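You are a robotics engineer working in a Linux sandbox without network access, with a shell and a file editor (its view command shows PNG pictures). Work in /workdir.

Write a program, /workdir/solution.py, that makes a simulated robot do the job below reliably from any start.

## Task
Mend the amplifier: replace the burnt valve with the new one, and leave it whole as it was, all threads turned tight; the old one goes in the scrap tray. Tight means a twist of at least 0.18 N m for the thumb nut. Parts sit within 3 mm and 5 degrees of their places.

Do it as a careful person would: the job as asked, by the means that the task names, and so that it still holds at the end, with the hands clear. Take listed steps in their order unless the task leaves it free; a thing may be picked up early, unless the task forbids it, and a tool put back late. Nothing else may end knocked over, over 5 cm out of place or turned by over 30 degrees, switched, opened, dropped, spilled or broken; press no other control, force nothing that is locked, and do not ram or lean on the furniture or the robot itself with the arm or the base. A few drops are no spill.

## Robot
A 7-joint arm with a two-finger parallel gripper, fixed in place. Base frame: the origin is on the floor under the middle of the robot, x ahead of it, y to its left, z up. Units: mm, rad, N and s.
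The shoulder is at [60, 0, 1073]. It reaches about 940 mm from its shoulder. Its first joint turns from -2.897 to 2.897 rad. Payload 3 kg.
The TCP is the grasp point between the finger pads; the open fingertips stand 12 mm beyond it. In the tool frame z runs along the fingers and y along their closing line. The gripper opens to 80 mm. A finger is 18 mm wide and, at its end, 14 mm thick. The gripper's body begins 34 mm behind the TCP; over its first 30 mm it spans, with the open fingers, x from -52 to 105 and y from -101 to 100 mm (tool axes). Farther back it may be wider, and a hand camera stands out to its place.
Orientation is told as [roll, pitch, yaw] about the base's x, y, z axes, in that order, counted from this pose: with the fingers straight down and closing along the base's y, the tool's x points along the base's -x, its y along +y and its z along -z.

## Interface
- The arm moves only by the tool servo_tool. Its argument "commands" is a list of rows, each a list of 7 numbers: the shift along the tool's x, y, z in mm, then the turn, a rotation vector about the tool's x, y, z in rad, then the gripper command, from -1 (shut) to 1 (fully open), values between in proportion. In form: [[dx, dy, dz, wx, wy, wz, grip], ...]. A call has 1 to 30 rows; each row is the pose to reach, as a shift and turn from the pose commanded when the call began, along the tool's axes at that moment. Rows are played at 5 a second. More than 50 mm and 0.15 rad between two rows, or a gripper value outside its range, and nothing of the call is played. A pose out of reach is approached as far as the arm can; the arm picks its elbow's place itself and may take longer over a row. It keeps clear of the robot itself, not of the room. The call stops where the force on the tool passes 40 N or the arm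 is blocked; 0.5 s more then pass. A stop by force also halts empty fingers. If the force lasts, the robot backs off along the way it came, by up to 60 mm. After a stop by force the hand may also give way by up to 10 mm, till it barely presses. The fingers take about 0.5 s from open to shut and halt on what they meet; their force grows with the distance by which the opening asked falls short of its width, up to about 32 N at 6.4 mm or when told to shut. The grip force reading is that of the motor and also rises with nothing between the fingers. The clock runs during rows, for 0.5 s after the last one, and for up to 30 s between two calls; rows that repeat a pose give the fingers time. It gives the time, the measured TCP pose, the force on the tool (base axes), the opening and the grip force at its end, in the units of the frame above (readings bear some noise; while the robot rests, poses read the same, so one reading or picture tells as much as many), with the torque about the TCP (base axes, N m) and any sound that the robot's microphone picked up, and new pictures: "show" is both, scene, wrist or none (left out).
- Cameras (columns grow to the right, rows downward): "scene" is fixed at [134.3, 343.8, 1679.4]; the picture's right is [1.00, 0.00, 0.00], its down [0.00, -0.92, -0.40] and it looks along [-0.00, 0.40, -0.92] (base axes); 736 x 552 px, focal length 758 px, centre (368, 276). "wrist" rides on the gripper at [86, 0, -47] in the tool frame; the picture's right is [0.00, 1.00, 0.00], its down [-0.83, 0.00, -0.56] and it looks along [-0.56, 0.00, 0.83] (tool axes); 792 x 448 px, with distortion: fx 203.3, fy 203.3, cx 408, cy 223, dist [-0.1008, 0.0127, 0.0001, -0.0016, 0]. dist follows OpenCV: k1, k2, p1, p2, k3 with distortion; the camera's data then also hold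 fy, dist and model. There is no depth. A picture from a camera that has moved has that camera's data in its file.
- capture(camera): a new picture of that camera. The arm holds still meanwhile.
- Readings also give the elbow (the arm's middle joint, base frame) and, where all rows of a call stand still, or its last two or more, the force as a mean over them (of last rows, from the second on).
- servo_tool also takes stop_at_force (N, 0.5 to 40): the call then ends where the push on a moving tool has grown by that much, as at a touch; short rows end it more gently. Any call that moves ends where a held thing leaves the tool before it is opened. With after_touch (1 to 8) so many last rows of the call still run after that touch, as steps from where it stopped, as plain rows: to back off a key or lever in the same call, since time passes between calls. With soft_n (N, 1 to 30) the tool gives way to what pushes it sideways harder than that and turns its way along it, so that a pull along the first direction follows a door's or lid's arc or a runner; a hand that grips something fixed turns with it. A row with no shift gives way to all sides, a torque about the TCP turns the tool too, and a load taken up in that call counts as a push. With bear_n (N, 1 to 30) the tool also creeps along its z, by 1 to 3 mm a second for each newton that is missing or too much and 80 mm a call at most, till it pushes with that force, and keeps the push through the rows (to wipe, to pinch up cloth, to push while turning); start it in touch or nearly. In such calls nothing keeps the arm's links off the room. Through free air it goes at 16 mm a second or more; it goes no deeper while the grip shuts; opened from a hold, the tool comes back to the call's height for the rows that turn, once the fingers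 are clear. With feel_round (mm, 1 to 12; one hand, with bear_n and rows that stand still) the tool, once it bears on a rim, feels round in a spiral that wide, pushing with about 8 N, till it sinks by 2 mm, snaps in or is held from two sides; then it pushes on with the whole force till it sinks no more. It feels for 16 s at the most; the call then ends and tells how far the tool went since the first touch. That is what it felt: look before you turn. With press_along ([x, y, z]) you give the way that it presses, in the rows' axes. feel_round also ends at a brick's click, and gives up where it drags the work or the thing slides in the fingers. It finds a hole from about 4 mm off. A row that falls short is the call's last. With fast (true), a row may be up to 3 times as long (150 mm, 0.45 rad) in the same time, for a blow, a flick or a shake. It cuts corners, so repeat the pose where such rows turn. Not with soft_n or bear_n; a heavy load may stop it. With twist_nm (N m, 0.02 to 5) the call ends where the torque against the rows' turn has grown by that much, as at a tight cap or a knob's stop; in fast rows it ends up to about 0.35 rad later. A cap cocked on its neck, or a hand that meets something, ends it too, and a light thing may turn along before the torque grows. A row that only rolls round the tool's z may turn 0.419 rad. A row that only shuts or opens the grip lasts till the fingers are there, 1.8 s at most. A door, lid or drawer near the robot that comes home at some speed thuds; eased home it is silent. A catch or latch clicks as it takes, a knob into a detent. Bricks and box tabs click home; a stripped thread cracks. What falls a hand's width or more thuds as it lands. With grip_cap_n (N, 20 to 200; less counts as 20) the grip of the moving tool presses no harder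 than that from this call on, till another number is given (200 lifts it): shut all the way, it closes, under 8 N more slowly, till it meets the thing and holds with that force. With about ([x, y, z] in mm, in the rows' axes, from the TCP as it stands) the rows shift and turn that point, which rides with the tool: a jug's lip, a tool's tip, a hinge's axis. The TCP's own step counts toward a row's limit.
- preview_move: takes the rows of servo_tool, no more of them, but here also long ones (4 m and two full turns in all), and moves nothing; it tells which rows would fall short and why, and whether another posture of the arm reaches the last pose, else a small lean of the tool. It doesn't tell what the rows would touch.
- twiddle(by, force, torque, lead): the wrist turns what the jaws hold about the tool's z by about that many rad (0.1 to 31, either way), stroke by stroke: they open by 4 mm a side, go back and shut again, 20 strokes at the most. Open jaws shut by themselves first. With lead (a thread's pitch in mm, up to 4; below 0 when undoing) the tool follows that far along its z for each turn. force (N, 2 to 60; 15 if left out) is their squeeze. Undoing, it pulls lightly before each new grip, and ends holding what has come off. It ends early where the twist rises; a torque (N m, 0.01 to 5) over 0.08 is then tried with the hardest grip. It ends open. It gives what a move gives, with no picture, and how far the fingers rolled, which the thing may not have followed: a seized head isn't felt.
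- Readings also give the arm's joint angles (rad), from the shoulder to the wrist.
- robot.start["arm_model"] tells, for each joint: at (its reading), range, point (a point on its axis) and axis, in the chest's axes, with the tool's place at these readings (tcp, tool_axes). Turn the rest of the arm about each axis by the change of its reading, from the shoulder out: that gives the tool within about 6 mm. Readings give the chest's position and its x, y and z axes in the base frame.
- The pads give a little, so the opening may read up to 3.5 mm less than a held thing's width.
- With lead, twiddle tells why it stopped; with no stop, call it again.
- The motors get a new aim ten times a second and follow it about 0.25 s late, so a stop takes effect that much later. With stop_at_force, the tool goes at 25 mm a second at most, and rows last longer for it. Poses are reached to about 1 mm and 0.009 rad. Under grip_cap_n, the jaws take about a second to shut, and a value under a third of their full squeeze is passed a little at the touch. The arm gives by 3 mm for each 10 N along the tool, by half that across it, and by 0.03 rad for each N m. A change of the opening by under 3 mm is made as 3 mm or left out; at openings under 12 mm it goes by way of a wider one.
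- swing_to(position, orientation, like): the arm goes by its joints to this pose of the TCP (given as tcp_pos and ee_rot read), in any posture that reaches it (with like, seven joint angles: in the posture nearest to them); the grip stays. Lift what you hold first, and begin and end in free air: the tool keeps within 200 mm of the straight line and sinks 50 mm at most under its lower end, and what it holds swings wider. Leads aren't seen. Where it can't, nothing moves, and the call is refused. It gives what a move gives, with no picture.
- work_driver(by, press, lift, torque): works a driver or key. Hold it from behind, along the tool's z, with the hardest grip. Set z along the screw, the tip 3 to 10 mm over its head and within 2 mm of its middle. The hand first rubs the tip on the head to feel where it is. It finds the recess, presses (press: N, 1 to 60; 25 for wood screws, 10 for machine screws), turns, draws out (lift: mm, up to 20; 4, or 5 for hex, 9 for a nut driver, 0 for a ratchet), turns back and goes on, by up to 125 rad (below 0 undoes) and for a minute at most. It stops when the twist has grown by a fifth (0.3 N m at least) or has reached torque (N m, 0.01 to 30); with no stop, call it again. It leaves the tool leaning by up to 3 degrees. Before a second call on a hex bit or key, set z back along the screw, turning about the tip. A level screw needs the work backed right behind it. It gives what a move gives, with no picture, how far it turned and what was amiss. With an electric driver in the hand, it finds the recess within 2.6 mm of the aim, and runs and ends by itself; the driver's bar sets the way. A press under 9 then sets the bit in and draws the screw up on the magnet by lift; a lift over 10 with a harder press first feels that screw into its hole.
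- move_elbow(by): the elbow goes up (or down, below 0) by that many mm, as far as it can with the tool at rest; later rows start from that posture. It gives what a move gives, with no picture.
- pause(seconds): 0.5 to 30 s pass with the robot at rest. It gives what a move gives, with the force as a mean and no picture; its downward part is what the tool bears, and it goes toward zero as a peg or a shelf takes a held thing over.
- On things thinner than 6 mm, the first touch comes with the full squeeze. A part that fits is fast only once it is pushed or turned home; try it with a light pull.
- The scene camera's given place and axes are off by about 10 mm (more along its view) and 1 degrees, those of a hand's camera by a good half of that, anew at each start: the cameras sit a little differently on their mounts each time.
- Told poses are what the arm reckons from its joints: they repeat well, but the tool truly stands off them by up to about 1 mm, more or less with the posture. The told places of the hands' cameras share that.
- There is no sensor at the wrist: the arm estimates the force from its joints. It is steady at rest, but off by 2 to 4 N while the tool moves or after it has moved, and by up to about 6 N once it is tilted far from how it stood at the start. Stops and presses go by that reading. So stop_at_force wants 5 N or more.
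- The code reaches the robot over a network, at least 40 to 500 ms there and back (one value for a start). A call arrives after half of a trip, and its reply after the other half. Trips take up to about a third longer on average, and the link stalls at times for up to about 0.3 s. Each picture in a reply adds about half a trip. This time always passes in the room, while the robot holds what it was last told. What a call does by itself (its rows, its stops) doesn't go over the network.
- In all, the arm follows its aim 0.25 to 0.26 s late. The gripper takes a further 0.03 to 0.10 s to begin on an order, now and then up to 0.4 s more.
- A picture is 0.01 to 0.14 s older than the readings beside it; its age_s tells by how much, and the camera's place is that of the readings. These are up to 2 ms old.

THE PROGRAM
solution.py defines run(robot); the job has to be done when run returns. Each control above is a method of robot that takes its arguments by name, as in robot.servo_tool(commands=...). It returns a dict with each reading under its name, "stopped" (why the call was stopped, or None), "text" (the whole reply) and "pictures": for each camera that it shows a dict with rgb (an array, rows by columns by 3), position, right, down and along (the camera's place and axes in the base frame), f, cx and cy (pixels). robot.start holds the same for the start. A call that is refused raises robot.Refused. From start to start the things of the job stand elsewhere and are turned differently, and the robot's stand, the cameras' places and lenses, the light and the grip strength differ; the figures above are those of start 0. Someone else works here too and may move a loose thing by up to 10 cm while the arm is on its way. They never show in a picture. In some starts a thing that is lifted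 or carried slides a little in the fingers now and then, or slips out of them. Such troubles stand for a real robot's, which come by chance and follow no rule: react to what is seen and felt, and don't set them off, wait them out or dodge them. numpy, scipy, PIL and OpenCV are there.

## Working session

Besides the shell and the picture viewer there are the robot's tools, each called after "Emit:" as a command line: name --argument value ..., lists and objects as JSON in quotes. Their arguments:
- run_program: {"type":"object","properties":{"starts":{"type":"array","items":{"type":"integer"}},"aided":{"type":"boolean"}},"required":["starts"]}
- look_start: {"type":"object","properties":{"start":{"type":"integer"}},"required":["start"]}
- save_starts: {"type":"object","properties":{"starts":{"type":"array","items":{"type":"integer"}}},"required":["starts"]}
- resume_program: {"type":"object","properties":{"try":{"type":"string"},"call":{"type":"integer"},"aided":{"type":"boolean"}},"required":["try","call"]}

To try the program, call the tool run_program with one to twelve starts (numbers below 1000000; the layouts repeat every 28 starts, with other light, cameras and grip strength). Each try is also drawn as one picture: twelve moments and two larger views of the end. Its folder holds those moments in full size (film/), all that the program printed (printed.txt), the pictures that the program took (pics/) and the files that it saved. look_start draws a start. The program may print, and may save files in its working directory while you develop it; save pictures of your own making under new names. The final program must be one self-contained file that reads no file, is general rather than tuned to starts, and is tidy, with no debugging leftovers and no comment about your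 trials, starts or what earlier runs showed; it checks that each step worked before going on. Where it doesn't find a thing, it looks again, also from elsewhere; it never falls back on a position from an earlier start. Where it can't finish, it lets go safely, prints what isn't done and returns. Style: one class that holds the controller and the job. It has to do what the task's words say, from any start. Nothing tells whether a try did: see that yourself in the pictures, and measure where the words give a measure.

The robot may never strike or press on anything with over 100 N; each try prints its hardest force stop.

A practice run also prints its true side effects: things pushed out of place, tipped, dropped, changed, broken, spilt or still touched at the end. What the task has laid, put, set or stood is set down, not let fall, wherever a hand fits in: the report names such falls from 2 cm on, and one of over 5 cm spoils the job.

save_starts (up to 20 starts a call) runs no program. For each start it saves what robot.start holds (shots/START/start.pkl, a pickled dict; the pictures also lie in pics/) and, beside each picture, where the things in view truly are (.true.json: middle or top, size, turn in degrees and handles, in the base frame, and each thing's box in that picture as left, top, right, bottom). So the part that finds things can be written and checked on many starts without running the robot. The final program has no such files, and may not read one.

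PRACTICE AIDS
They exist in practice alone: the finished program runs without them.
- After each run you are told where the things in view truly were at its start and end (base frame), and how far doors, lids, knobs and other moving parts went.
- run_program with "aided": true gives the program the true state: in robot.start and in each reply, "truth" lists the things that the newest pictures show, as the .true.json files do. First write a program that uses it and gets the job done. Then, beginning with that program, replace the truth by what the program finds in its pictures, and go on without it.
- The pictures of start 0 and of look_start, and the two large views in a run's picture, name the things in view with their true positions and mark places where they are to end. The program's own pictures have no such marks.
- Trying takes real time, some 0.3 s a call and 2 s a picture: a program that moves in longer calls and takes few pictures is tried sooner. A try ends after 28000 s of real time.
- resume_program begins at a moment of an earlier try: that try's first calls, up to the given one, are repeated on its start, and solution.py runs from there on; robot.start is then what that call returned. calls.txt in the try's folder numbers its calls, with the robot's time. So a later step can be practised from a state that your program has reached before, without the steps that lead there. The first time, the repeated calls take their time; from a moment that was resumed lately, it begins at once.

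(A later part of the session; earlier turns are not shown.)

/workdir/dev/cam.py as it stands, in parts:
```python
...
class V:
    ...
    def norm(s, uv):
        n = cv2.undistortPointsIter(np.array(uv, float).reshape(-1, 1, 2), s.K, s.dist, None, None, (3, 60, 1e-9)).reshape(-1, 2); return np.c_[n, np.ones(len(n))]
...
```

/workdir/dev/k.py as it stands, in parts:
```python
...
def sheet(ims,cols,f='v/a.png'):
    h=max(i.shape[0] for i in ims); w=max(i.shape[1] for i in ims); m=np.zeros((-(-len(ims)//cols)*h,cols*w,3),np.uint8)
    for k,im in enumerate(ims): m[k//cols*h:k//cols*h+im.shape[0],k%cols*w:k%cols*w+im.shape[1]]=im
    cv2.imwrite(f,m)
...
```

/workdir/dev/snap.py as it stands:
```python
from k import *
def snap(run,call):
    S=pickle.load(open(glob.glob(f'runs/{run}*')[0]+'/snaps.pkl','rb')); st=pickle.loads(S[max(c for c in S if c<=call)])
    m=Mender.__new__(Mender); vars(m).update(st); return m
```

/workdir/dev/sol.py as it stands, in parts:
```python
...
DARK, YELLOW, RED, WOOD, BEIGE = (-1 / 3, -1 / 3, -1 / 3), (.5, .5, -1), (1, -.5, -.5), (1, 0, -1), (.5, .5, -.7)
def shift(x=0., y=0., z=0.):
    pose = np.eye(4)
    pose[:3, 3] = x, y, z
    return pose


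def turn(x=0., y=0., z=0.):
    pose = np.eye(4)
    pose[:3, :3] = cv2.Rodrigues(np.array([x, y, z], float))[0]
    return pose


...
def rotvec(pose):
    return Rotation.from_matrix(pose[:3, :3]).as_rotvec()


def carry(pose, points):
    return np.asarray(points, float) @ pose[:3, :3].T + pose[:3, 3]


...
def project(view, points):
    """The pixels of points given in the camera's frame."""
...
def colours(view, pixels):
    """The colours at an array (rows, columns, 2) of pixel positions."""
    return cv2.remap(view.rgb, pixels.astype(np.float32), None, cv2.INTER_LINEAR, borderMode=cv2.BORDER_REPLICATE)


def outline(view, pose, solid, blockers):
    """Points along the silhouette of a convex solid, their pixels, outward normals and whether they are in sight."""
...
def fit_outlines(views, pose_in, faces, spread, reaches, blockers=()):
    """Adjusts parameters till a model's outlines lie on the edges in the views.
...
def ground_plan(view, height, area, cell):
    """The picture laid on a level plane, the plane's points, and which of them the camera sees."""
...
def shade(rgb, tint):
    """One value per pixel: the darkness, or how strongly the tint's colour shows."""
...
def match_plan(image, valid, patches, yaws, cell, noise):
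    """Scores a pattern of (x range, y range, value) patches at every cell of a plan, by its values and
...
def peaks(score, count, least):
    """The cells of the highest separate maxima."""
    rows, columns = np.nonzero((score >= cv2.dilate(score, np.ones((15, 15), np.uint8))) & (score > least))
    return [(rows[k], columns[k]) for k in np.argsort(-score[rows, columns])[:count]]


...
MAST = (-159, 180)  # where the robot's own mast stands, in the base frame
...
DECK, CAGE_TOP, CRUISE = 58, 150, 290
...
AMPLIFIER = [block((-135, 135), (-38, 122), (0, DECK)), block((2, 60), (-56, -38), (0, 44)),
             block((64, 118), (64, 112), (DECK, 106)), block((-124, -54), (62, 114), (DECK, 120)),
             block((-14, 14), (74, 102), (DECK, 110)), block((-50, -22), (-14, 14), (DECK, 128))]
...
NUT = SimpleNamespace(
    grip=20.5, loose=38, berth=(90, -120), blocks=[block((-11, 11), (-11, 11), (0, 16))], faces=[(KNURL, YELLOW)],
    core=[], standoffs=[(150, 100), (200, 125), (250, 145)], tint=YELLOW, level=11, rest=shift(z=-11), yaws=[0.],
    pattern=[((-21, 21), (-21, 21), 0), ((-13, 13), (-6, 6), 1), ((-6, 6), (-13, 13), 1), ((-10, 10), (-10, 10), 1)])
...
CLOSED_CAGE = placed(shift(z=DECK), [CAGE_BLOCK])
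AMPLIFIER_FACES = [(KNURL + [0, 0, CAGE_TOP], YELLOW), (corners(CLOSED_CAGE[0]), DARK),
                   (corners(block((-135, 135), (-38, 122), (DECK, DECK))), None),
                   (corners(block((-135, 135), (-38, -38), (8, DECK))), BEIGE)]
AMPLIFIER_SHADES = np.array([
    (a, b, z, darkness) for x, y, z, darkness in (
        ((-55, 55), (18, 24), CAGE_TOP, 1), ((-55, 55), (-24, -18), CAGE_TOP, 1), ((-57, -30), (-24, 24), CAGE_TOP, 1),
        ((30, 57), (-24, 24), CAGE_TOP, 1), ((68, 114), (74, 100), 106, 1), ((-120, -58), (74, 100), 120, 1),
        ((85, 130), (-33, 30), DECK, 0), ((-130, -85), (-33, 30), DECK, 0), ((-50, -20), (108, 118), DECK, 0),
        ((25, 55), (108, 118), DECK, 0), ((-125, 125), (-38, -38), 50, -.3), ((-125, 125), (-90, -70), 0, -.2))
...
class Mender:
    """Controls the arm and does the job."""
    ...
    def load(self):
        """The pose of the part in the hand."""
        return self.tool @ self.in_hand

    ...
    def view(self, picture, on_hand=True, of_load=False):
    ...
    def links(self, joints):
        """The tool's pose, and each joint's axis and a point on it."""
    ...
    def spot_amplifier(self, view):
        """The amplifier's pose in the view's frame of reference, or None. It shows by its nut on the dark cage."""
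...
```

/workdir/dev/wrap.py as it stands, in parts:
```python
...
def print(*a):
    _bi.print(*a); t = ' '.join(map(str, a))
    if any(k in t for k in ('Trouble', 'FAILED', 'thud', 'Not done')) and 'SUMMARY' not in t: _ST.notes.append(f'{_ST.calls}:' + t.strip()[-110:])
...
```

```bash
cd /workdir; cat > /tmp/st.py <<'E'
import sys,json; sys.path.insert(0,'dev')
from snap import *
for k in range(int(sys.argv[1]),int(sys.argv[2])):
    st=pickle.load(open(f'shots/{k}/start.pkl','rb')); m=Mender(SimpleNamespace(start=st))
    P=m.links(st['joint angles'])[2]; elbow,wrist=P[[3,5]]@(1,1j,0)
    T={t['name']:t for f in glob.glob(f'shots/{k}/pics/*.true.json') for t in json.load(open(f))['things']}
    c=T.get('valve cage'); res=[]
    for cam in ('scene','wrist'):
        p=m.spot_amplifier(m.view(st['pictures'][cam],cam=='wrist'))
        res.append(None if p is None else (round(norm(carry(p,(0,0,104))-c['centre'])), round((np.degrees(rotvec(p)[2])-c['yaw']+180)%360-180)) if c else '?')
    print(k,k%28,np.round(st['joint angles'],1),np.round((complex(*MAST)-elbow)*abs(wrist-elbow)/(wrist-elbow)),res,c and c['centre'],c and c['yaw'],flush=True)
E
(timeout 560 python /tmp/st.py 1000 1040 > /tmp/a.txt &  timeout 560 python /tmp/st.py 1040 1080 > /tmp/b.txt; wait); cat /tmp/a.txt /tmp/b.txt
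```

```text
1000 20 [ 0.2 -0.7  0.   2.6  0.   1.2  0.2] (-53+211j) [(28, 1), None] [386.0, 612.0, 844.0] -45.0
1001 21 [ 1.  -0.1  0.   2.1  0.   1.2  1. ] (-9+280j) [(20, 0), (9, 1)] [315.0, 683.0, 844.0] -45.0
1002 22 [ 1.  -0.3  0.   2.2  0.   1.2  1. ] (46+277j) [(9, 1), (11, 1)] [506.0, 260.0, 844.0] -90.0
1003 23 [-0.3 -0.4 -0.   2.5 -0.   1.1 -0.3] (-207+111j) [(21, -1), None] [556.0, 410.0, 844.0] -90.0
1004 24 [ 0.9 -0.4  0.   2.3  0.   1.2  1. ] (58+280j) [(11, 1), (4, 0)] [456.0, 510.0, 844.0] -90.0
1005 25 [ 1.  -0.3  0.   2.2  0.   1.2  1. ] (40+280j) [(38, 0), (7, 0)] [174.0, 683.0, 844.0] -45.0
1006 26 [-0.  -0.5 -0.8  2.2 -0.4  1.4 -0.6] (-238+108j) [(20, 1), (8, -1)] [648.0, -209.0, 844.0] -135.0
1007 27 [ 1.3 -0.2  0.1  2.2  0.   1.1  1.4] (119+237j) [(14, 0), (8, 0)] [174.0, 683.0, 844.0] -45.0
1008 0 [ 1.  -0.6  0.9  2.3  0.5  1.3  1.7] (285+25j) [(23, 0), None] [40.0, 706.0, 844.0] 0.0
1009 1 [ 1.2 -0.6  0.5  2.4  0.3  1.3  1.5] (269+135j) [(12, 1), (8, 0)] [174.0, 612.0, 844.0] -45.0
1010 2 [ 0.6 -0.3  0.9  2.1  0.3  1.3  1.5] (150+146j) [(27, 1), (11, 0)] [90.0, 656.0, 844.0] 0.0
1011 3 [ 0.4 -0.3  0.   2.2  0.   1.2  0.5] (-94+258j) [(27, -1), None] [245.0, 612.0, 844.0] -45.0
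1012 4 [ 0.  -0.4  0.   2.4  0.   1.2  0. ] (-179+182j) [(18, -1), (8, 0)] [556.0, 210.0, 844.0] -90.0
1013 5 [ 0.4 -0.5  0.1  2.4  0.   1.3  0.5] (-23+250j) [(14, 0), (5, 0)] [456.0, 510.0, 844.0] -90.0
1014 6 [ 0.2 -0.7 -0.1  2.7 -0.   1.2  0.2] (-40+225j) [(2, 0), (13, 0)] [386.0, 400.0, 844.0] -45.0
1015 7 [ 1.3 -0.2  0.   2.1  0.   1.2  1.4] (111+252j) [(9, 0), (13, 0)] [139.0, 648.0, 844.0] -45.0
1016 8 [ 0.9 -0.2  0.9  2.1  0.2  1.2  1.7] (179+131j) [(10, 0), None] [90.0, 556.0, 844.0] 0.0
1017 9 [-0.2 -0.7 -0.   2.6 -0.   1.2 -0.3] (-125+122j) [(16, -1), (7, 0)] [542.0, -103.0, 844.0] -135.0
1018 10 [ 1.2 -0.4  0.3  2.3  0.1  1.2  1.4] (189+207j) [(9, 0), (9, 0)] [245.0, 612.0, 844.0] -45.0
1019 11 [ 1.4 -0.6 -0.3  2.3 -0.2  1.3  1.2] (172+323j) [(16, 1), (6, -1)] [174.0, 683.0, 844.0] -45.0
1020 12 [-0.2 -0.4 -0.5  2.1 -0.2  1.4 -0.5] (-249+86j) [(25, 0), (5, 0)] [506.0, -209.0, 844.0] -135.0
1021 13 [ 1.3 -0.6  0.   2.6  0.   1.1  1.3] (230+250j) [(19, 0), (4, -1)] [103.0, 683.0, 844.0] -45.0
1022 14 [-0.1 -0.6 -0.   2.5 -0.   1.3 -0.1] (-120+163j) [(32, 1), (5, 0)] [606.0, 360.0, 844.0] -90.0
1023 15 [ 0.7 -0.5  0.   2.3  0.   1.3  0.7] (48+273j) [(24, 0), None] [139.0, 577.0, 844.0] -45.0
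1024 16 [ 1.2 -0.2  0.   2.2  0.   1.1  1.2] (78+266j) [(25, -1), (11, 1)] [90.0, 656.0, 844.0] 0.0
1025 17 [-1.1 -0.4 -0.   2.3 -0.   1.2 -1.1] (-216-110j) [(24, 1), (11, 0)] [310.0, -556.0, 844.0] 180.0
1026 18 [ 0.3 -0.8  0.6  2.3  0.4  1.5  0.7] (93+167j) [(9, 1), (5, 0)] [606.0, 260.0, 844.0] -90.0
1027 19 [ 0.9 -0.3  0.8  2.2  0.3  1.2  1.6] (198+124j) [(20, -1), (7, 0)] [139.0, 648.0, 844.0] -45.0
1028 20 [ 1.2 -0.6  0.   2.5  0.   1.3  1.3] (219+256j) [(3, 0), (5, 0)] [386.0, 612.0, 844.0] -45.0
1029 21 [ 0.8 -0.3  1.   2.2  0.3  1.1  1.6] (182+118j) [(17, 1), None] [315.0, 683.0, 844.0] -45.0
1030 22 [-0.2 -0.4 -0.   2.3 -0.   1.3 -0.2] (-195+135j) [(10, -1), (12, 0)] [506.0, 260.0, 844.0] -90.0
1031 23 [ 0.8 -0.4  0.   2.3  0.   1.2  0.9] (27+282j) [(18, 1), (7, 1)] [556.0, 410.0, 844.0] -90.0
1032 24 [ 0.  -0.3  0.   2.2  0.   1.2  0. ] (-198+182j) [(13, 0), None] [456.0, 510.0, 844.0] -90.0
1033 25 [ 1.1 -0.5  0.5  2.3  0.3  1.3  1.6] (247+132j) [(2, 0), (4, 0)] [174.0, 683.0, 844.0] -45.0
1034 26 [-0.3 -0.5 -0.4  2.2 -0.2  1.3 -0.6] (-229+71j) [(21, 0), (15, -1)] [648.0, -209.0, 844.0] -135.0
1035 27 [ 1.2 -0.5  0.   2.5  0.   1.1  1.2] (191+262j) [(26, -1), (10, -1)] [174.0, 683.0, 844.0] -45.0
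1036 0 [ 0.9 -0.7  0.8  2.2  0.5  1.5  1.6] (285+36j) [(17, -1), (10, 0)] [40.0, 706.0, 844.0] 0.0
1037 1 [ 0.7 -0.3  0.   2.4  0.   1.1  0.7] (-38+277j) [(15, 0), None] [174.0, 612.0, 844.0] -45.0
1038 2 [ 1.1 -0.3  0.8  2.   0.2  1.3  1.7] (204+115j) [(20, 0), None] [90.0, 656.0, 844.0] 0.0
1039 3 [ 1.1 -0.1  0.   2.   0.   1.2  1.1] (7+277j) [None, (5, 0)] [245.0, 612.0, 844.0] -45.0
1040 4 [-0.3 -0.4 -0.   2.4 -0.   1.2 -0.4] (-214+95j) [(16, 0), (6, 0)] [556.0, 210.0, 844.0] -90.0
1041 5 [ 1.  -0.2  0.   2.2  0.   1.1  1. ] (17+280j) [(23, 0), (9, 0)] [456.0, 510.0, 844.0] -90.0
1042 6 [-0.1 -0.7 -0.   2.6 -0.   1.2 -0.1] (-104+155j) [(22, 0), None] [386.0, 400.0, 844.0] -45.0
1043 7 [ 1.8 -0.   0.2  2.   0.   1.1  2.1] (185+106j) [(34, 0), None] [139.0, 648.0, 844.0] -45.0
1044 8 [ 0.8 -0.5  0.   2.3  0.   1.4  0.8] (57+275j) [(17, 0), None] [90.0, 556.0, 844.0] 0.0
1045 9 [ 0.  -0.6  0.   2.6  0.   1.2  0. ] (-96+181j) [(31, -1), (3, 0)] [542.0, -103.0, 844.0] -135.0
1046 10 [ 0.3 -0.3  0.   2.1  0.   1.3  0.3] (-127+242j) [(16, 0), None] [245.0, 612.0, 844.0] -45.0
1047 11 [ 1.1 -0.1  0.   2.1  0.   1.2  1.1] (35+274j) [(24, 0), (8, 0)] [174.0, 683.0, 844.0] -45.0
1048 12 [-1.3 -0.4 -0.   2.3 -0.   1.2 -1.4] (-192-171j) [(16, 1), None] [506.0, -209.0, 844.0] -135.0
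1049 13 [ 0.7 -0.6  0.   2.4  0.   1.3  0.7] (75+278j) [(16, -1), None] [103.0, 683.0, 844.0] -45.0
1050 14 [ 1.1 -0.4 -0.   2.2 -0.   1.3  1.1] (106+276j) [(28, 0), (12, 2)] [606.0, 360.0, 844.0] -90.0
1051 15 [ 1.  -0.3  0.5  2.2  0.2  1.3  1.5] (184+171j) [(24, 0), (7, 0)] [139.0, 577.0, 844.0] -45.0
1052 16 [ 0.9 -0.4  0.8  2.1  0.3  1.3  1.5] (193+134j) [(17, 0), (9, 0)] [90.0, 656.0, 844.0] 0.0
1053 17 [-0.6 -0.6 -0.2  2.5 -0.1  1.3 -0.7] (-164+25j) [(10, 0), (4, 0)] [310.0, -556.0, 844.0] 180.0
1054 18 [-0.3 -0.7 -0.1  2.4 -0.1  1.4 -0.4] (-124+107j) [(5, 0), (10, 0)] [606.0, 260.0, 844.0] -90.0
1055 19 [ 1.1 -0.5  0.4  2.4  0.2  1.2  1.4] (238+169j) [(23, 0), (8, -1)] [139.0, 648.0, 844.0] -45.0
1056 20 [ 1.2 -0.7 -0.2  2.5 -0.2  1.4  1. ] (168+330j) [(19, 0), (6, 1)] [386.0, 612.0, 844.0] -45.0
1057 21 [ 0.5 -0.2  0.   2.1  0.   1.2  0.5] (-125+267j) [(22, 1), None] [315.0, 683.0, 844.0] -45.0
1058 22 [-0.2 -0.5 -0.   2.5 -0.   1.2 -0.2] (-162+131j) [(17, -1), (6, 0)] [506.0, 260.0, 844.0] -90.0
1059 23 [ 0.  -0.7 -0.   2.6 -0.   1.3 -0. ] (-76+183j) [(14, 0), (11, 1)] [556.0, 410.0, 844.0] -90.0
1060 24 [ 1.3 -0.3 -0.3  2.4 -0.1  1.1  1. ] (53+311j) [None, (6, 0)] [456.0, 510.0, 844.0] -90.0
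1061 25 [ 0.6 -0.3  0.9  2.   0.3  1.4  1.5] (150+145j) [(11, 0), (7, -1)] [174.0, 683.0, 844.0] -45.0
1062 26 [-0.  -0.4 -0.7  2.1 -0.3  1.4 -0.6] (-259+91j) [(21, 0), (18, -1)] [648.0, -209.0, 844.0] -135.0
1063 27 [ 0.3 -0.4  1.2  1.9  0.4  1.4  1.5] (133+109j) [(24, 0), (9, 0)] [174.0, 683.0, 844.0] -45.0
1064 0 [ 1.4 -0.2  0.   2.   0.   1.4  1.4] (123+243j) [(23, 1), (21, 0)] [40.0, 706.0, 844.0] 0.0
1065 1 [ 0.9 -0.3  0.   2.3  0.   1.1  0.9] (18+284j) [None, (9, -1)] [174.0, 612.0, 844.0] -45.0
1066 2 [ 0.8 -0.3  0.8  2.   0.2  1.3  1.5] (151+166j) [(27, 1), (11, 0)] [90.0, 656.0, 844.0] 0.0
1067 3 [ 0.8 -0.5  0.7  2.1  0.3  1.4  1.4] (197+135j) [(14, 1), (2, 0)] [245.0, 612.0, 844.0] -45.0
1068 4 [-0.3 -0.5 -0.   2.3 -0.   1.4 -0.3] (-171+112j) [(16, 0), (22, 0)] [556.0, 210.0, 844.0] -90.0
1069 5 [ 1.2 -0.4  0.   2.4  0.   1.2  1.2] (144+264j) [(15, 0), (5, 0)] [456.0, 510.0, 844.0] -90.0
1070 6 [ 0.8 -0.2  0.   2.1  0.   1.3  0.9] (-16+281j) [(21, 1), (9, 0)] [386.0, 400.0, 844.0] -45.0
1071 7 [ 1.2 -0.1  0.   1.9  0.   1.3  1.2] (34+269j) [(12, -1), (4, 0)] [139.0, 648.0, 844.0] -45.0
1072 8 [ 1.  -0.2  0.   2.1  0.   1.3  1. ] (18+279j) [(10, -1), None] [90.0, 556.0, 844.0] 0.0
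1073 9 [-1.  -0.3 -0.   2.3 -0.   1.2 -1. ] (-251-87j) [(27, 0), (11, 0)] [542.0, -103.0, 844.0] -135.0
1074 10 [ 0.3 -0.5  0.   2.4  0.   1.3  0.4] (-58+240j) [(21, 1), None] [245.0, 612.0, 844.0] -45.0
1075 11 [ 0.6 -0.4  0.   2.2  0.   1.3  0.6] (-35+268j) [(8, 0), (942, 0)] [174.0, 683.0, 844.0] -45.0
1076 12 [ 0.1 -0.6 -0.8  2.4 -0.4  1.2 -0.4] (-210+179j) [(10, 0), (6, -1)] [506.0, -209.0, 844.0] -135.0
1077 13 [ 1.1 -0.5  0.4  2.4  0.2  1.2  1.4] (216+179j) [(8, 0), (5, 0)] [103.0, 683.0, 844.0] -45.0
1078 14 [ 0.3 -0.8 -0.   2.5 -0.   1.4  0.3] (-4+231j) [(20, 0), (9, 0)] [606.0, 360.0, 844.0] -90.0
1079 15 [ 1.2 -0.6  0.5  2.4  0.3  1.2  1.5] (272+135j) [(13, 0), (8, 0)] [139.0, 577.0, 844.0] -45.0
```

```bash
cd /workdir; python - <<'E'
import sys,json; sys.path.insert(0,'dev')
from snap import *
import sol
f=sol.fit_outlines
def g(*a):
    x,s=f(*a); print(x.round(1),round(s,2)); return x,s
sol.fit_outlines=g
ims=[]
for k,cam in ((1075,'wrist'),(1039,'scene'),(1060,'scene'),(1065,'scene')):
    st=pickle.load(open(f'shots/{k}/start.pkl','rb')); m=Mender(SimpleNamespace(start=st)); print(k)
    v=m.view(st['pictures'][cam],cam=='wrist'); p=m.spot_amplifier(v); im=v.rgb[...,::-1].astype(np.uint8).copy()
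    if p is not None:
        print(p.round(2))
        for s,t in AMPLIFIER_FACES:
            for q in outline(v,v.eye@p,s,())[1]: cv2.circle(im,tuple(int(c) for c in q),1,(0,255,0),-1)
    ims.append(im)
sheet(ims,2)
E
```

```text
1075
[-23.6 -19.5  39.9   0.2] 0.17
[ 57.1  -7.1 -38.1  -0.2] 0.59
[-7.3  4.6  3.5 -0. ] 0.16
[ 69.8  46.9 -68.3  -0.1] 0.41
[[  0.71   0.71   0.   730.34]
 [ -0.71   0.71   0.   -74.28]
 [  0.     0.     1.   680.93]
 [  0.     0.     0.     1.  ]]
1039
[-20.4 -31.9  43.3  -0. ] 0.37
[-4.1 -0.   2.1 -0. ] 0.14
1060
[ 2.  -9.2 35.3  0.1] 0.43
[ 1.4  2.6 -6.1  0. ] 0.13
[ -3.2   4.8 -12.4   0. ] 0.18
1065
[-27.8 -26.2  73.8  -0. ] 0.46
[-19.3  22.5  -8.7  -0.1] 0.19
[ 3.3 -6.  -9.8  0. ] 0.26
[-62.3  -3.2 -52.1  -0. ] 0.15
[-2.8  2.4 -6.6  0. ] 0.19
```

View /workdir/v/a.png

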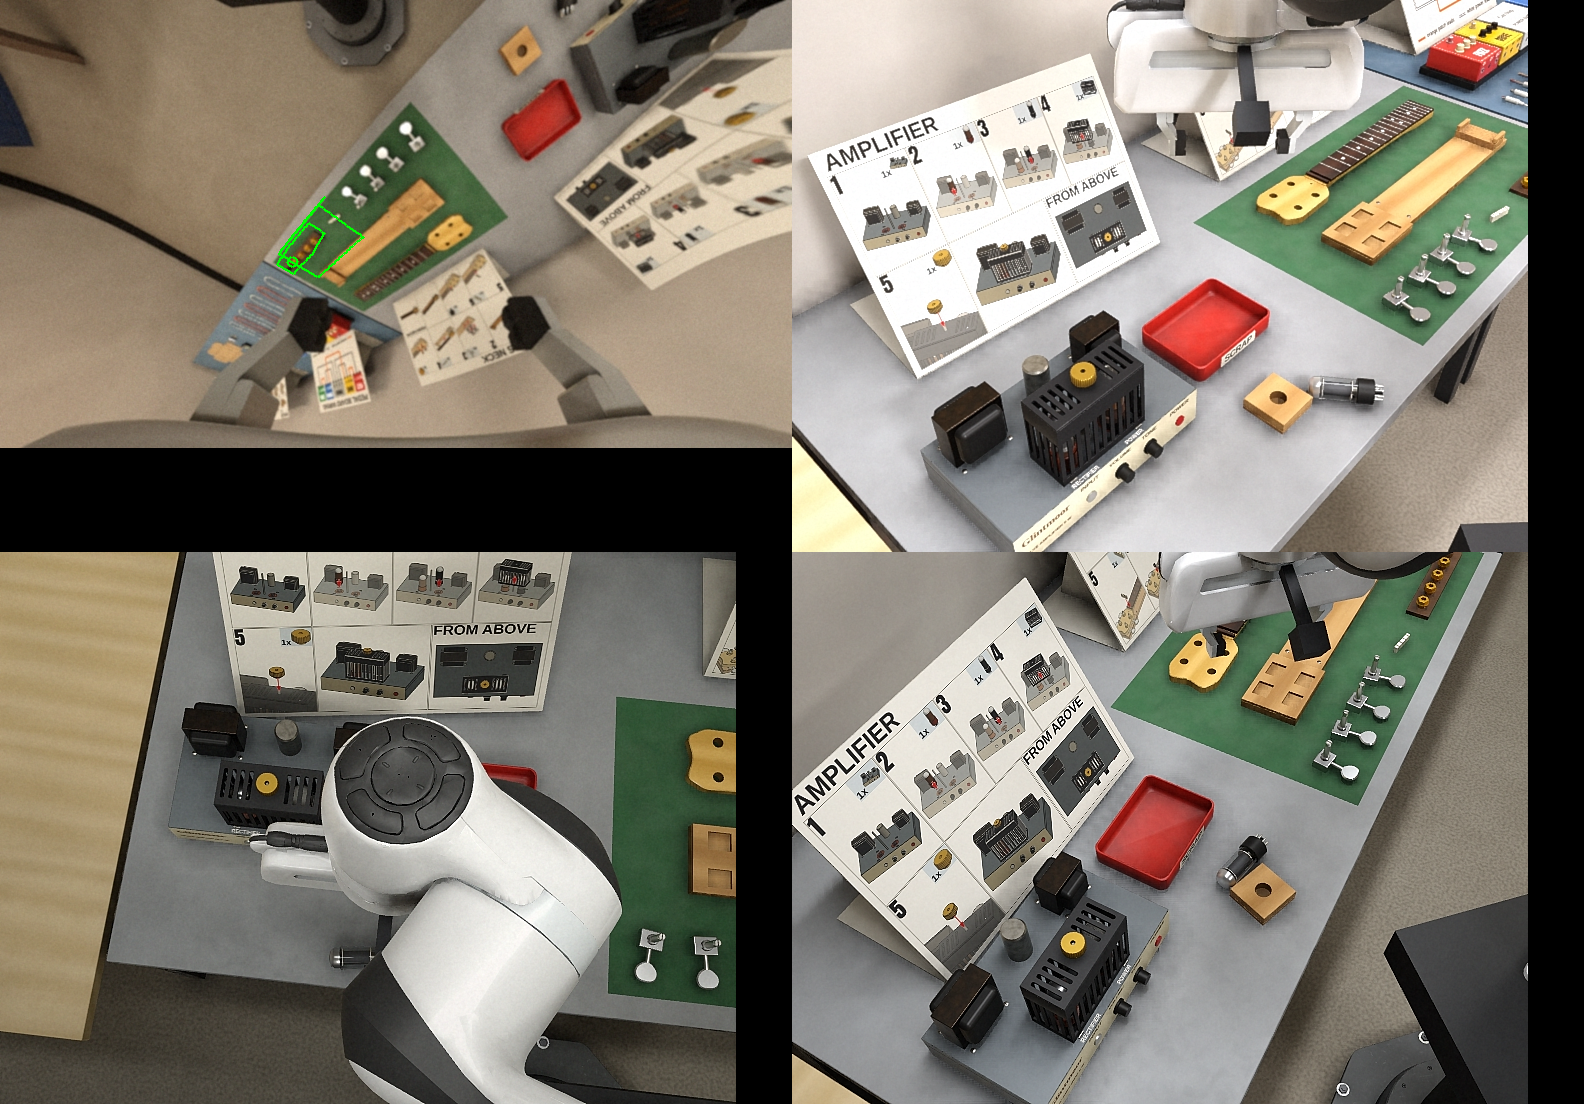

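```bash
cd /workdir; cat > /tmp/st.py <<'E'
import sys,json; sys.path.insert(0,'dev')
from snap import *
def cands(self,view):
        eye = inv(view.eye)[:3, 3]
        level = (inv(self.frame) @ self.chest)[2, 3] - 170
        reach = (eye[2] - level) * 1.6
        rgb, points, valid = ground_plan(view, level, [(c - reach, c + reach) for c in eye[:2]], 3)
        score, _ = match_plan(shade(rgb, YELLOW), valid, NUT.pattern, NUT.yaws, 3, .05)
        darkness = AMPLIFIER_SHADES[:, 3]
        for cell in peaks(score, 10, .25):
            poses = [shift(*eye + (points[cell] - eye) * scale) @ turn(z=yaw) @ shift(z=-CAGE_TOP - 12)
                     for scale in np.linspace(.7, 1.3, 19) for yaw in np.radians(range(0, 360, 5))]
            pixels = np.array([project(view, carry(view.eye @ pose, AMPLIFIER_SHADES[:, :3])) for pose in poses])
            seen = shade(colours(view, pixels), DARK)
            match = seen @ (darkness - darkness.mean()) / len(darkness) / darkness.std() / np.sqrt(seen.var(1) + .01)
            if match.max() > .4:
                guess = poses[match.argmax()]; out=[]
                for _ in range(3):
                    x, share = fit_outlines([view], lambda x, v: v.eye @ guess @ shift(*x[:3]) @ turn(z=x[3]),
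                                        AMPLIFIER_FACES, [30, 30, 60, .1], (12, 8, 4, 2), AMPLIFIER + CLOSED_CAGE)
                    guess=guess @ shift(*x[:3]) @ turn(z=x[3])
                    px = project(view, carry(view.eye @ guess, AMPLIFIER_SHADES[:, :3]))[None]; s2 = shade(colours(view, px), DARK)
                    m2=(s2 @ (darkness - darkness.mean()) / len(darkness) / darkness.std() / np.sqrt(s2.var(1) + .01))[0]
                    out.append((guess,share,m2))
                yield match.max(),out
R=[]
for k in range(int(sys.argv[1]),int(sys.argv[2])):
    st=pickle.load(open(f'shots/{k}/start.pkl','rb')); m=Mender(SimpleNamespace(start=st))
    T={t['name']:t for f in glob.glob(f'shots/{k}/pics/*.true.json') for t in json.load(open(f))['things']}
    c=T.get('valve cage')
    for cam in ('scene','wrist'):
        for mt,out in cands(m,m.view(st['pictures'][cam],cam=='wrist')):
            R.append((k,cam,mt,[(norm(carry(p,(0,0,104))-c['centre']),s,m2) for p,s,m2 in out]))
pickle.dump(R,open(f'/tmp/R{sys.argv[1]}.pkl','wb'))
E
(timeout 570 python /tmp/st.py 1000 1040  &  timeout 570 python /tmp/st.py 1040 1080; wait); python - <<'E'
import pickle,numpy as np
R=pickle.load(open('/tmp/R1000.pkl','rb'))+pickle.load(open('/tmp/R1040.pkl','rb'))
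for k,cam,mt,o in R:
    if (o[0][0]<150 and o[0][1]<.6) or (o[0][0]>150 and max(x[1] for x in o)>.42): print(k,cam,round(mt,2),[(round(a),round(b,2),round(c,2)) for a,b,c in o])
print(np.percentile([o[0][2] for k,c,m,o in R if o[0][0]<50 and o[0][1]>.5],[0,5,25,50]))
E
```

```text
1000 wrist 0.75 [(91, 0.2, np.float64(0.66)), (102, 0.18, np.float64(0.66)), (105, 0.2, np.float64(0.66))]
1001 wrist 0.49 [(129, 0.11, np.float64(0.48)), (140, 0.09, np.float64(0.41)), (143, 0.08, np.float64(0.39))]
1002 wrist 0.52 [(630, 0.25, np.float64(0.48)), (687, 0.46, np.float64(0.14)), (658, 0.43, np.float64(0.22))]
1002 wrist 0.59 [(651, 0.14, np.float64(0.37)), (740, 0.34, np.float64(0.23)), (780, 0.51, np.float64(0.19))]
1004 scene 0.41 [(105, 0.23, np.float64(0.34)), (106, 0.24, np.float64(0.33)), (106, 0.24, np.float64(0.33))]
1004 wrist 0.5 [(143, 0.18, np.float64(0.52)), (143, 0.17, np.float64(0.51)), (143, 0.18, np.float64(0.51))]
1004 wrist 0.52 [(114, 0.14, np.float64(0.45)), (106, 0.23, np.float64(0.33)), (101, 0.29, np.float64(0.18))]
1005 wrist 0.45 [(103, 0.16, np.float64(0.43)), (104, 0.19, np.float64(0.38)), (105, 0.22, np.float64(0.37))]
1005 wrist 0.58 [(98, 0.26, np.float64(0.44)), (103, 0.34, np.float64(0.35)), (100, 0.4, np.float64(0.32))]
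1006 scene 0.46 [(134, 0.17, np.float64(0.27)), (117, 0.13, np.float64(0.21)), (114, 0.18, np.float64(0.17))]
1006 wrist 0.57 [(109, 0.38, np.float64(0.39)), (110, 0.42, np.float64(0.38)), (110, 0.42, np.float64(0.38))]
1007 wrist 0.46 [(84, 0.14, np.float64(0.41)), (96, 0.16, np.float64(0.41)), (101, 0.15, np.float64(0.34))]
1008 wrist 0.53 [(254, 0.45, np.float64(0.4)), (254, 0.45, np.float64(0.4)), (254, 0.45, np.float64(0.4))]
1008 wrist 0.47 [(119, 0.11, np.float64(0.5)), (119, 0.09, np.float64(0.5)), (118, 0.09, np.float64(0.5))]
1008 wrist 0.48 [(120, 0.14, np.float64(0.52)), (130, 0.15, np.float64(0.43)), (132, 0.17, np.float64(0.41))]
1008 wrist 0.62 [(46, 0.22, np.float64(0.58)), (52, 0.2, np.float64(0.59)), (52, 0.16, np.float64(0.44))]
1009 wrist 0.58 [(66, 0.3, np.float64(0.59)), (83, 0.23, np.float64(0.56)), (125, 0.5, np.float64(0.42))]
1009 wrist 0.43 [(77, 0.21, np.float64(0.38)), (40, 0.24, np.float64(0.35)), (25, 0.3, np.float64(0.29))]
1010 wrist 0.48 [(137, 0.11, np.float64(0.46)), (137, 0.11, np.float64(0.46)), (136, 0.12, np.float64(0.46))]
1011 wrist 0.65 [(327, 0.22, np.float64(0.53)), (345, 0.4, np.float64(0.51)), (366, 0.44, np.float64(0.31))]
1012 scene 0.43 [(104, 0.2, np.float64(0.41)), (116, 0.3, np.float64(0.39)), (134, 0.31, np.float64(0.24))]
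1012 wrist 0.42 [(146, 0.12, np.float64(0.39)), (139, 0.11, np.float64(0.37)), (131, 0.09, np.float64(0.35))]
1012 wrist 0.44 [(129, 0.17, np.float64(0.38)), (137, 0.2, np.float64(0.38)), (137, 0.2, np.float64(0.38))]
1013 wrist 0.47 [(133, 0.17, np.float64(0.36)), (123, 0.24, np.float64(0.36)), (127, 0.27, np.float64(0.32))]
1013 wrist 0.53 [(124, 0.31, np.float64(0.41)), (116, 0.4, np.float64(0.35)), (93, 0.45, np.float64(0.39))]
1014 wrist 0.43 [(124, 0.11, np.float64(0.45)), (126, 0.16, np.float64(0.43)), (151, 0.29, np.float64(0.47))]
1015 wrist 0.4 [(117, 0.28, np.float64(0.35)), (124, 0.37, np.float64(0.37)), (124, 0.36, np.float64(0.37))]
1015 wrist 0.5 [(105, 0.12, np.float64(0.41)), (102, 0.16, np.float64(0.4)), (102, 0.16, np.float64(0.4))]
1016 wrist 0.7 [(25, 0.45, np.float64(0.55)), (20, 0.48, np.float64(0.53)), (19, 0.51, np.float64(0.53))]
1017 scene 0.43 [(1133, 0.43, np.float64(0.36)), (1161, 0.43, np.float64(0.38)), (1174, 0.42, np.float64(0.39))]
1017 wrist 0.41 [(102, 0.18, np.float64(0.23)), (101, 0.21, np.float64(0.21)), (104, 0.2, np.float64(0.1))]
1017 wrist 0.4 [(120, 0.19, np.float64(0.29)), (124, 0.21, np.float64(0.25)), (132, 0.26, np.float64(0.11))]
1018 scene 0.42 [(137, 0.24, np.float64(0.39)), (136, 0.3, np.float64(0.36)), (127, 0.38, np.float64(0.35))]
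1018 wrist 0.48 [(122, 0.24, np.float64(0.36)), (119, 0.18, np.float64(0.31)), (115, 0.19, np.float64(0.34))]
1020 scene 0.45 [(136, 0.09, np.float64(0.35)), (125, 0.12, np.float64(0.36)), (121, 0.11, np.float64(0.33))]
1022 scene 0.4 [(147, 0.13, np.float64(0.37)), (158, 0.11, np.float64(0.36)), (172, 0.14, np.float64(0.22))]
1022 wrist 0.41 [(1013, 0.41, np.float64(0.32)), (1036, 0.5, np.float64(0.25)), (1054, 0.51, np.float64(0.16))]
1024 wrist 0.44 [(464, 0.15, np.float64(0.37)), (510, 0.13, np.float64(0.37)), (623, 0.44, np.float64(0.15))]
1025 scene 0.42 [(139, 0.39, np.float64(0.29)), (149, 0.29, np.float64(0.25)), (162, 0.35, np.float64(0.3))]
1025 wrist 0.41 [(114, 0.19, np.float64(0.34)), (122, 0.23, np.float64(0.29)), (124, 0.22, np.float64(0.29))]
1026 scene 0.44 [(207, 0.43, np.float64(0.44)), (213, 0.37, np.float64(0.45)), (212, 0.37, np.float64(0.44))]
1026 scene 0.41 [(113, 0.17, np.float64(0.4)), (105, 0.2, np.float64(0.38)), (101, 0.26, np.float64(0.39))]
1026 wrist 0.47 [(138, 0.21, np.float64(0.45)), (128, 0.21, np.float64(0.44)), (130, 0.25, np.float64(0.42))]
1026 wrist 0.6 [(95, 0.31, np.float64(0.54)), (97, 0.35, np.float64(0.51)), (98, 0.35, np.float64(0.51))]
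1026 wrist 0.49 [(91, 0.26, np.float64(0.56)), (94, 0.34, np.float64(0.52)), (102, 0.36, np.float64(0.55))]
1027 wrist 0.46 [(70, 0.21, np.float64(0.33)), (80, 0.16, np.float64(0.2)), (88, 0.19, np.float64(0.16))]
1027 wrist 0.59 [(93, 0.26, np.float64(0.49)), (130, 0.52, np.float64(0.55)), (129, 0.46, np.float64(0.56))]
1028 scene 0.47 [(119, 0.23, np.float64(0.3)), (123, 0.33, np.float64(0.4)), (122, 0.32, np.float64(0.39))]
1028 wrist 0.62 [(57, 0.21, np.float64(0.55)), (54, 0.17, np.float64(0.56)), (73, 0.29, np.float64(0.55))]
1031 wrist 0.48 [(135, 0.12, np.float64(0.38)), (139, 0.19, np.float64(0.23)), (139, 0.18, np.float64(0.23))]
1032 wrist 0.57 [(81, 0.37, np.float64(0.6)), (71, 0.38, np.float64(0.6)), (66, 0.4, np.float64(0.59))]
1033 scene 0.4 [(103, 0.19, np.float64(0.28)), (100, 0.21, np.float64(0.27)), (98, 0.24, np.float64(0.2))]
1033 scene 0.44 [(124, 0.35, np.float64(0.36)), (124, 0.35, np.float64(0.26)), (118, 0.39, np.float64(0.26))]
1033 wrist 0.55 [(71, 0.25, np.float64(0.57)), (90, 0.32, np.float64(0.5)), (123, 0.38, np.float64(0.48))]
1036 wrist 0.43 [(253, 0.52, np.float64(0.29)), (253, 0.52, np.float64(0.29)), (253, 0.52, np.float64(0.29))]
1038 wrist 0.57 [(8, 0.46, np.float64(0.49)), (6, 0.78, np.float64(0.52)), (6, 0.79, np.float64(0.52))]
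1039 scene 0.65 [(66, 0.37, np.float64(0.67)), (14, 0.79, np.float64(0.55)), (14, 0.79, np.float64(0.55))]
1039 wrist 0.44 [(113, 0.08, np.float64(0.38)), (107, 0.12, np.float64(0.38)), (103, 0.12, np.float64(0.37))]
1040 wrist 0.65 [(121, 0.21, np.float64(0.6)), (156, 0.23, np.float64(0.54)), (191, 0.3, np.float64(0.48))]
1040 wrist 0.48 [(949, 0.22, np.float64(0.46)), (1067, 0.42, np.float64(0.6)), (1072, 0.39, np.float64(0.6))]
1041 scene 0.54 [(124, 0.27, np.float64(0.53)), (120, 0.29, np.float64(0.53)), (119, 0.26, np.float64(0.54))]
1041 wrist 0.47 [(91, 0.12, np.float64(0.44)), (93, 0.18, np.float64(0.26)), (92, 0.17, np.float64(0.25))]
1041 wrist 0.46 [(96, 0.21, np.float64(0.34)), (115, 0.25, np.float64(0.34)), (151, 0.32, np.float64(0.22))]
1042 scene 0.5 [(147, 0.13, np.float64(0.5)), (140, 0.15, np.float64(0.47)), (147, 0.15, np.float64(0.51))]
1042 wrist 0.7 [(118, 0.15, np.float64(0.66)), (98, 0.3, np.float64(0.52)), (99, 0.3, np.float64(0.53))]
1043 wrist 0.6 [(54, 0.23, np.float64(0.59)), (60, 0.27, np.float64(0.5)), (59, 0.33, np.float64(0.58))]
1044 scene 0.43 [(135, 0.11, np.float64(0.39)), (122, 0.15, np.float64(0.34)), (123, 0.18, np.float64(0.31))]
1045 wrist 0.51 [(86, 0.17, np.float64(0.34)), (84, 0.19, np.float64(0.34)), (84, 0.19, np.float64(0.34))]
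1045 wrist 0.45 [(102, 0.14, np.float64(0.35)), (101, 0.12, np.float64(0.22)), (96, 0.21, np.float64(0.1))]
1045 wrist 0.45 [(93, 0.26, np.float64(0.39)), (98, 0.28, np.float64(0.39)), (108, 0.23, np.float64(0.37))]
1046 wrist 0.46 [(134, 0.16, np.float64(0.35)), (130, 0.22, np.float64(0.33)), (141, 0.24, np.float64(0.35))]
1047 wrist 0.42 [(139, 0.08, np.float64(0.37)), (137, 0.08, np.float64(0.35)), (137, 0.09, np.float64(0.36))]
1048 wrist 0.52 [(142, 0.23, np.float64(0.34)), (140, 0.32, np.float64(0.29)), (142, 0.31, np.float64(0.14))]
1049 scene 0.52 [(411, 0.35, np.float64(0.5)), (427, 0.44, np.float64(0.56)), (426, 0.43, np.float64(0.51))]
1049 wrist 0.47 [(985, 0.44, np.float64(0.4)), (917, 0.46, np.float64(0.49)), (872, 0.44, np.float64(0.38))]
1049 wrist 0.58 [(98, 0.18, np.float64(0.5)), (77, 0.19, np.float64(0.32)), (67, 0.15, np.float64(0.3))]
1050 wrist 0.58 [(746, 0.53, np.float64(0.04)), (786, 0.51, np.float64(0.0)), (817, 0.51, np.float64(-0.0))]
1050 wrist 0.41 [(533, 0.18, np.float64(0.08)), (587, 0.36, np.float64(-0.15)), (533, 0.49, np.float64(-0.16))]
1051 wrist 0.42 [(105, 0.1, np.float64(0.4)), (99, 0.12, np.float64(0.38)), (98, 0.17, np.float64(0.39))]
1051 wrist 0.48 [(135, 0.24, np.float64(0.24)), (135, 0.25, np.float64(0.07)), (138, 0.27, np.float64(0.03))]
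1051 wrist 0.4 [(104, 0.41, np.float64(0.38)), (101, 0.41, np.float64(0.38)), (101, 0.4, np.float64(0.38))]
1051 wrist 0.51 [(129, 0.29, np.float64(0.73)), (206, 0.35, np.float64(0.71)), (204, 0.49, np.float64(0.65))]
1053 wrist 0.51 [(139, 0.13, np.float64(0.5)), (140, 0.14, np.float64(0.5)), (140, 0.14, np.float64(0.49))]
1053 wrist 0.42 [(107, 0.15, np.float64(0.36)), (111, 0.24, np.float64(0.31)), (111, 0.23, np.float64(0.32))]
1053 wrist 0.61 [(66, 0.37, np.float64(0.45)), (69, 0.29, np.float64(0.43)), (77, 0.32, np.float64(0.4))]
1054 scene 0.41 [(137, 0.17, np.float64(0.36)), (124, 0.17, np.float64(0.31)), (115, 0.22, np.float64(0.38))]
1055 wrist 0.55 [(48, 0.18, np.float64(0.64)), (59, 0.21, np.float64(0.61)), (79, 0.28, np.float64(0.44))]
1057 wrist 0.67 [(104, 0.18, np.float64(0.65)), (105, 0.17, np.float64(0.6)), (109, 0.18, np.float64(0.59))]
1058 wrist 0.6 [(93, 0.35, np.float64(0.44)), (95, 0.37, np.float64(0.43)), (76, 0.36, np.float64(0.44))]
1059 wrist 0.75 [(105, 0.25, np.float64(0.77)), (100, 0.29, np.float64(0.55)), (123, 0.42, np.float64(0.53))]
1060 scene 0.72 [(81, 0.43, np.float64(0.65)), (82, 0.41, np.float64(0.65)), (82, 0.41, np.float64(0.65))]
1060 scene 0.43 [(108, 0.18, np.float64(0.36)), (103, 0.2, np.float64(0.32)), (99, 0.2, np.float64(0.34))]
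1060 wrist 0.42 [(134, 0.14, np.float64(0.42)), (132, 0.2, np.float64(0.38)), (130, 0.18, np.float64(0.4))]
1061 wrist 0.43 [(149, 0.29, np.float64(0.21)), (149, 0.3, np.float64(0.21)), (149, 0.28, np.float64(0.21))]
1062 scene 0.43 [(114, 0.16, np.float64(0.35)), (102, 0.16, np.float64(0.29)), (100, 0.18, np.float64(0.28))]
1062 wrist 0.47 [(151, 0.38, np.float64(0.34)), (153, 0.44, np.float64(0.32)), (152, 0.43, np.float64(0.32))]
1063 wrist 0.51 [(147, 0.32, np.float64(0.33)), (133, 0.3, np.float64(0.09)), (125, 0.33, np.float64(-0.06))]
1063 wrist 0.48 [(122, 0.14, np.float64(0.28)), (124, 0.17, np.float64(0.25)), (128, 0.18, np.float64(0.21))]
1064 wrist 0.44 [(72, 0.21, np.float64(0.4)), (74, 0.22, np.float64(0.39)), (72, 0.2, np.float64(0.35))]
1064 wrist 0.43 [(122, 0.23, np.float64(0.42)), (132, 0.31, np.float64(0.37)), (124, 0.29, np.float64(0.39))]
1065 scene 0.74 [(18, 0.46, np.float64(0.73)), (10, 0.92, np.float64(0.66)), (10, 0.91, np.float64(0.66))]
1066 wrist 0.44 [(113, 0.1, np.float64(0.43)), (105, 0.15, np.float64(0.34)), (107, 0.15, np.float64(0.18))]
1068 wrist 0.41 [(693, 0.2, np.float64(0.37)), (688, 0.13, np.float64(0.36)), (687, 0.61, np.float64(0.18))]
1069 scene 0.44 [(128, 0.16, np.float64(0.45)), (137, 0.21, np.float64(0.38)), (143, 0.22, np.float64(0.33))]
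1069 wrist 0.61 [(151, 0.46, np.float64(0.58)), (151, 0.45, np.float64(0.58)), (151, 0.46, np.float64(0.58))]
1070 wrist 0.41 [(90, 0.2, np.float64(0.37)), (93, 0.15, np.float64(0.36)), (92, 0.18, np.float64(0.4))]
1071 wrist 0.48 [(126, 0.11, np.float64(0.42)), (122, 0.14, np.float64(0.41)), (121, 0.14, np.float64(0.41))]
1072 scene 0.41 [(134, 0.34, np.float64(0.4)), (131, 0.34, np.float64(0.39)), (135, 0.41, np.float64(0.35))]
1072 wrist 0.6 [(675, 0.46, np.float64(0.39)), (676, 0.46, np.float64(0.4)), (677, 0.46, np.float64(0.4))]
1073 wrist 0.55 [(71, 0.44, np.float64(0.58)), (71, 0.45, np.float64(0.58)), (71, 0.44, np.float64(0.58))]
1075 wrist 0.44 [(942, 0.59, np.float64(0.3)), (977, 0.64, np.float64(0.18)), (981, 0.7, np.float64(0.17))]
1075 wrist 0.45 [(149, 0.16, np.float64(0.44)), (151, 0.17, np.float64(0.41)), (159, 0.16, np.float64(0.32))]
1076 scene 0.43 [(127, 0.22, np.float64(0.37)), (127, 0.27, np.float64(0.36)), (123, 0.39, np.float64(0.31))]
1076 wrist 0.52 [(82, 0.19, np.float64(0.42)), (84, 0.16, np.float64(0.41)), (87, 0.18, np.float64(0.42))]
1077 scene 0.69 [(692, 0.07, np.float64(0.65)), (728, 0.56, np.float64(0.51)), (764, 0.56, np.float64(0.52))]
1077 wrist 0.57 [(77, 0.28, np.float64(0.43)), (80, 0.29, np.float64(0.42)), (80, 0.29, np.float64(0.42))]
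1078 scene 0.43 [(111, 0.19, np.float64(0.3)), (105, 0.18, np.float64(0.33)), (98, 0.19, np.float64(0.32))]
1079 wrist 0.57 [(130, 0.45, np.float64(0.5)), (130, 0.46, np.float64(0.5)), (130, 0.46, np.float64(0.5))]
1079 wrist 0.52 [(177, 0.39, np.float64(0.49)), (241, 0.43, np.float64(0.49)), (245, 0.4, np.float64(0.49))]
1079 wrist 0.43 [(146, 0.17, np.float64(0.43)), (138, 0.16, np.float64(0.48)), (138, 0.19, np.float64(0.47))]
[0.33318162 0.45396786 0.61294763 0.74780225]
```

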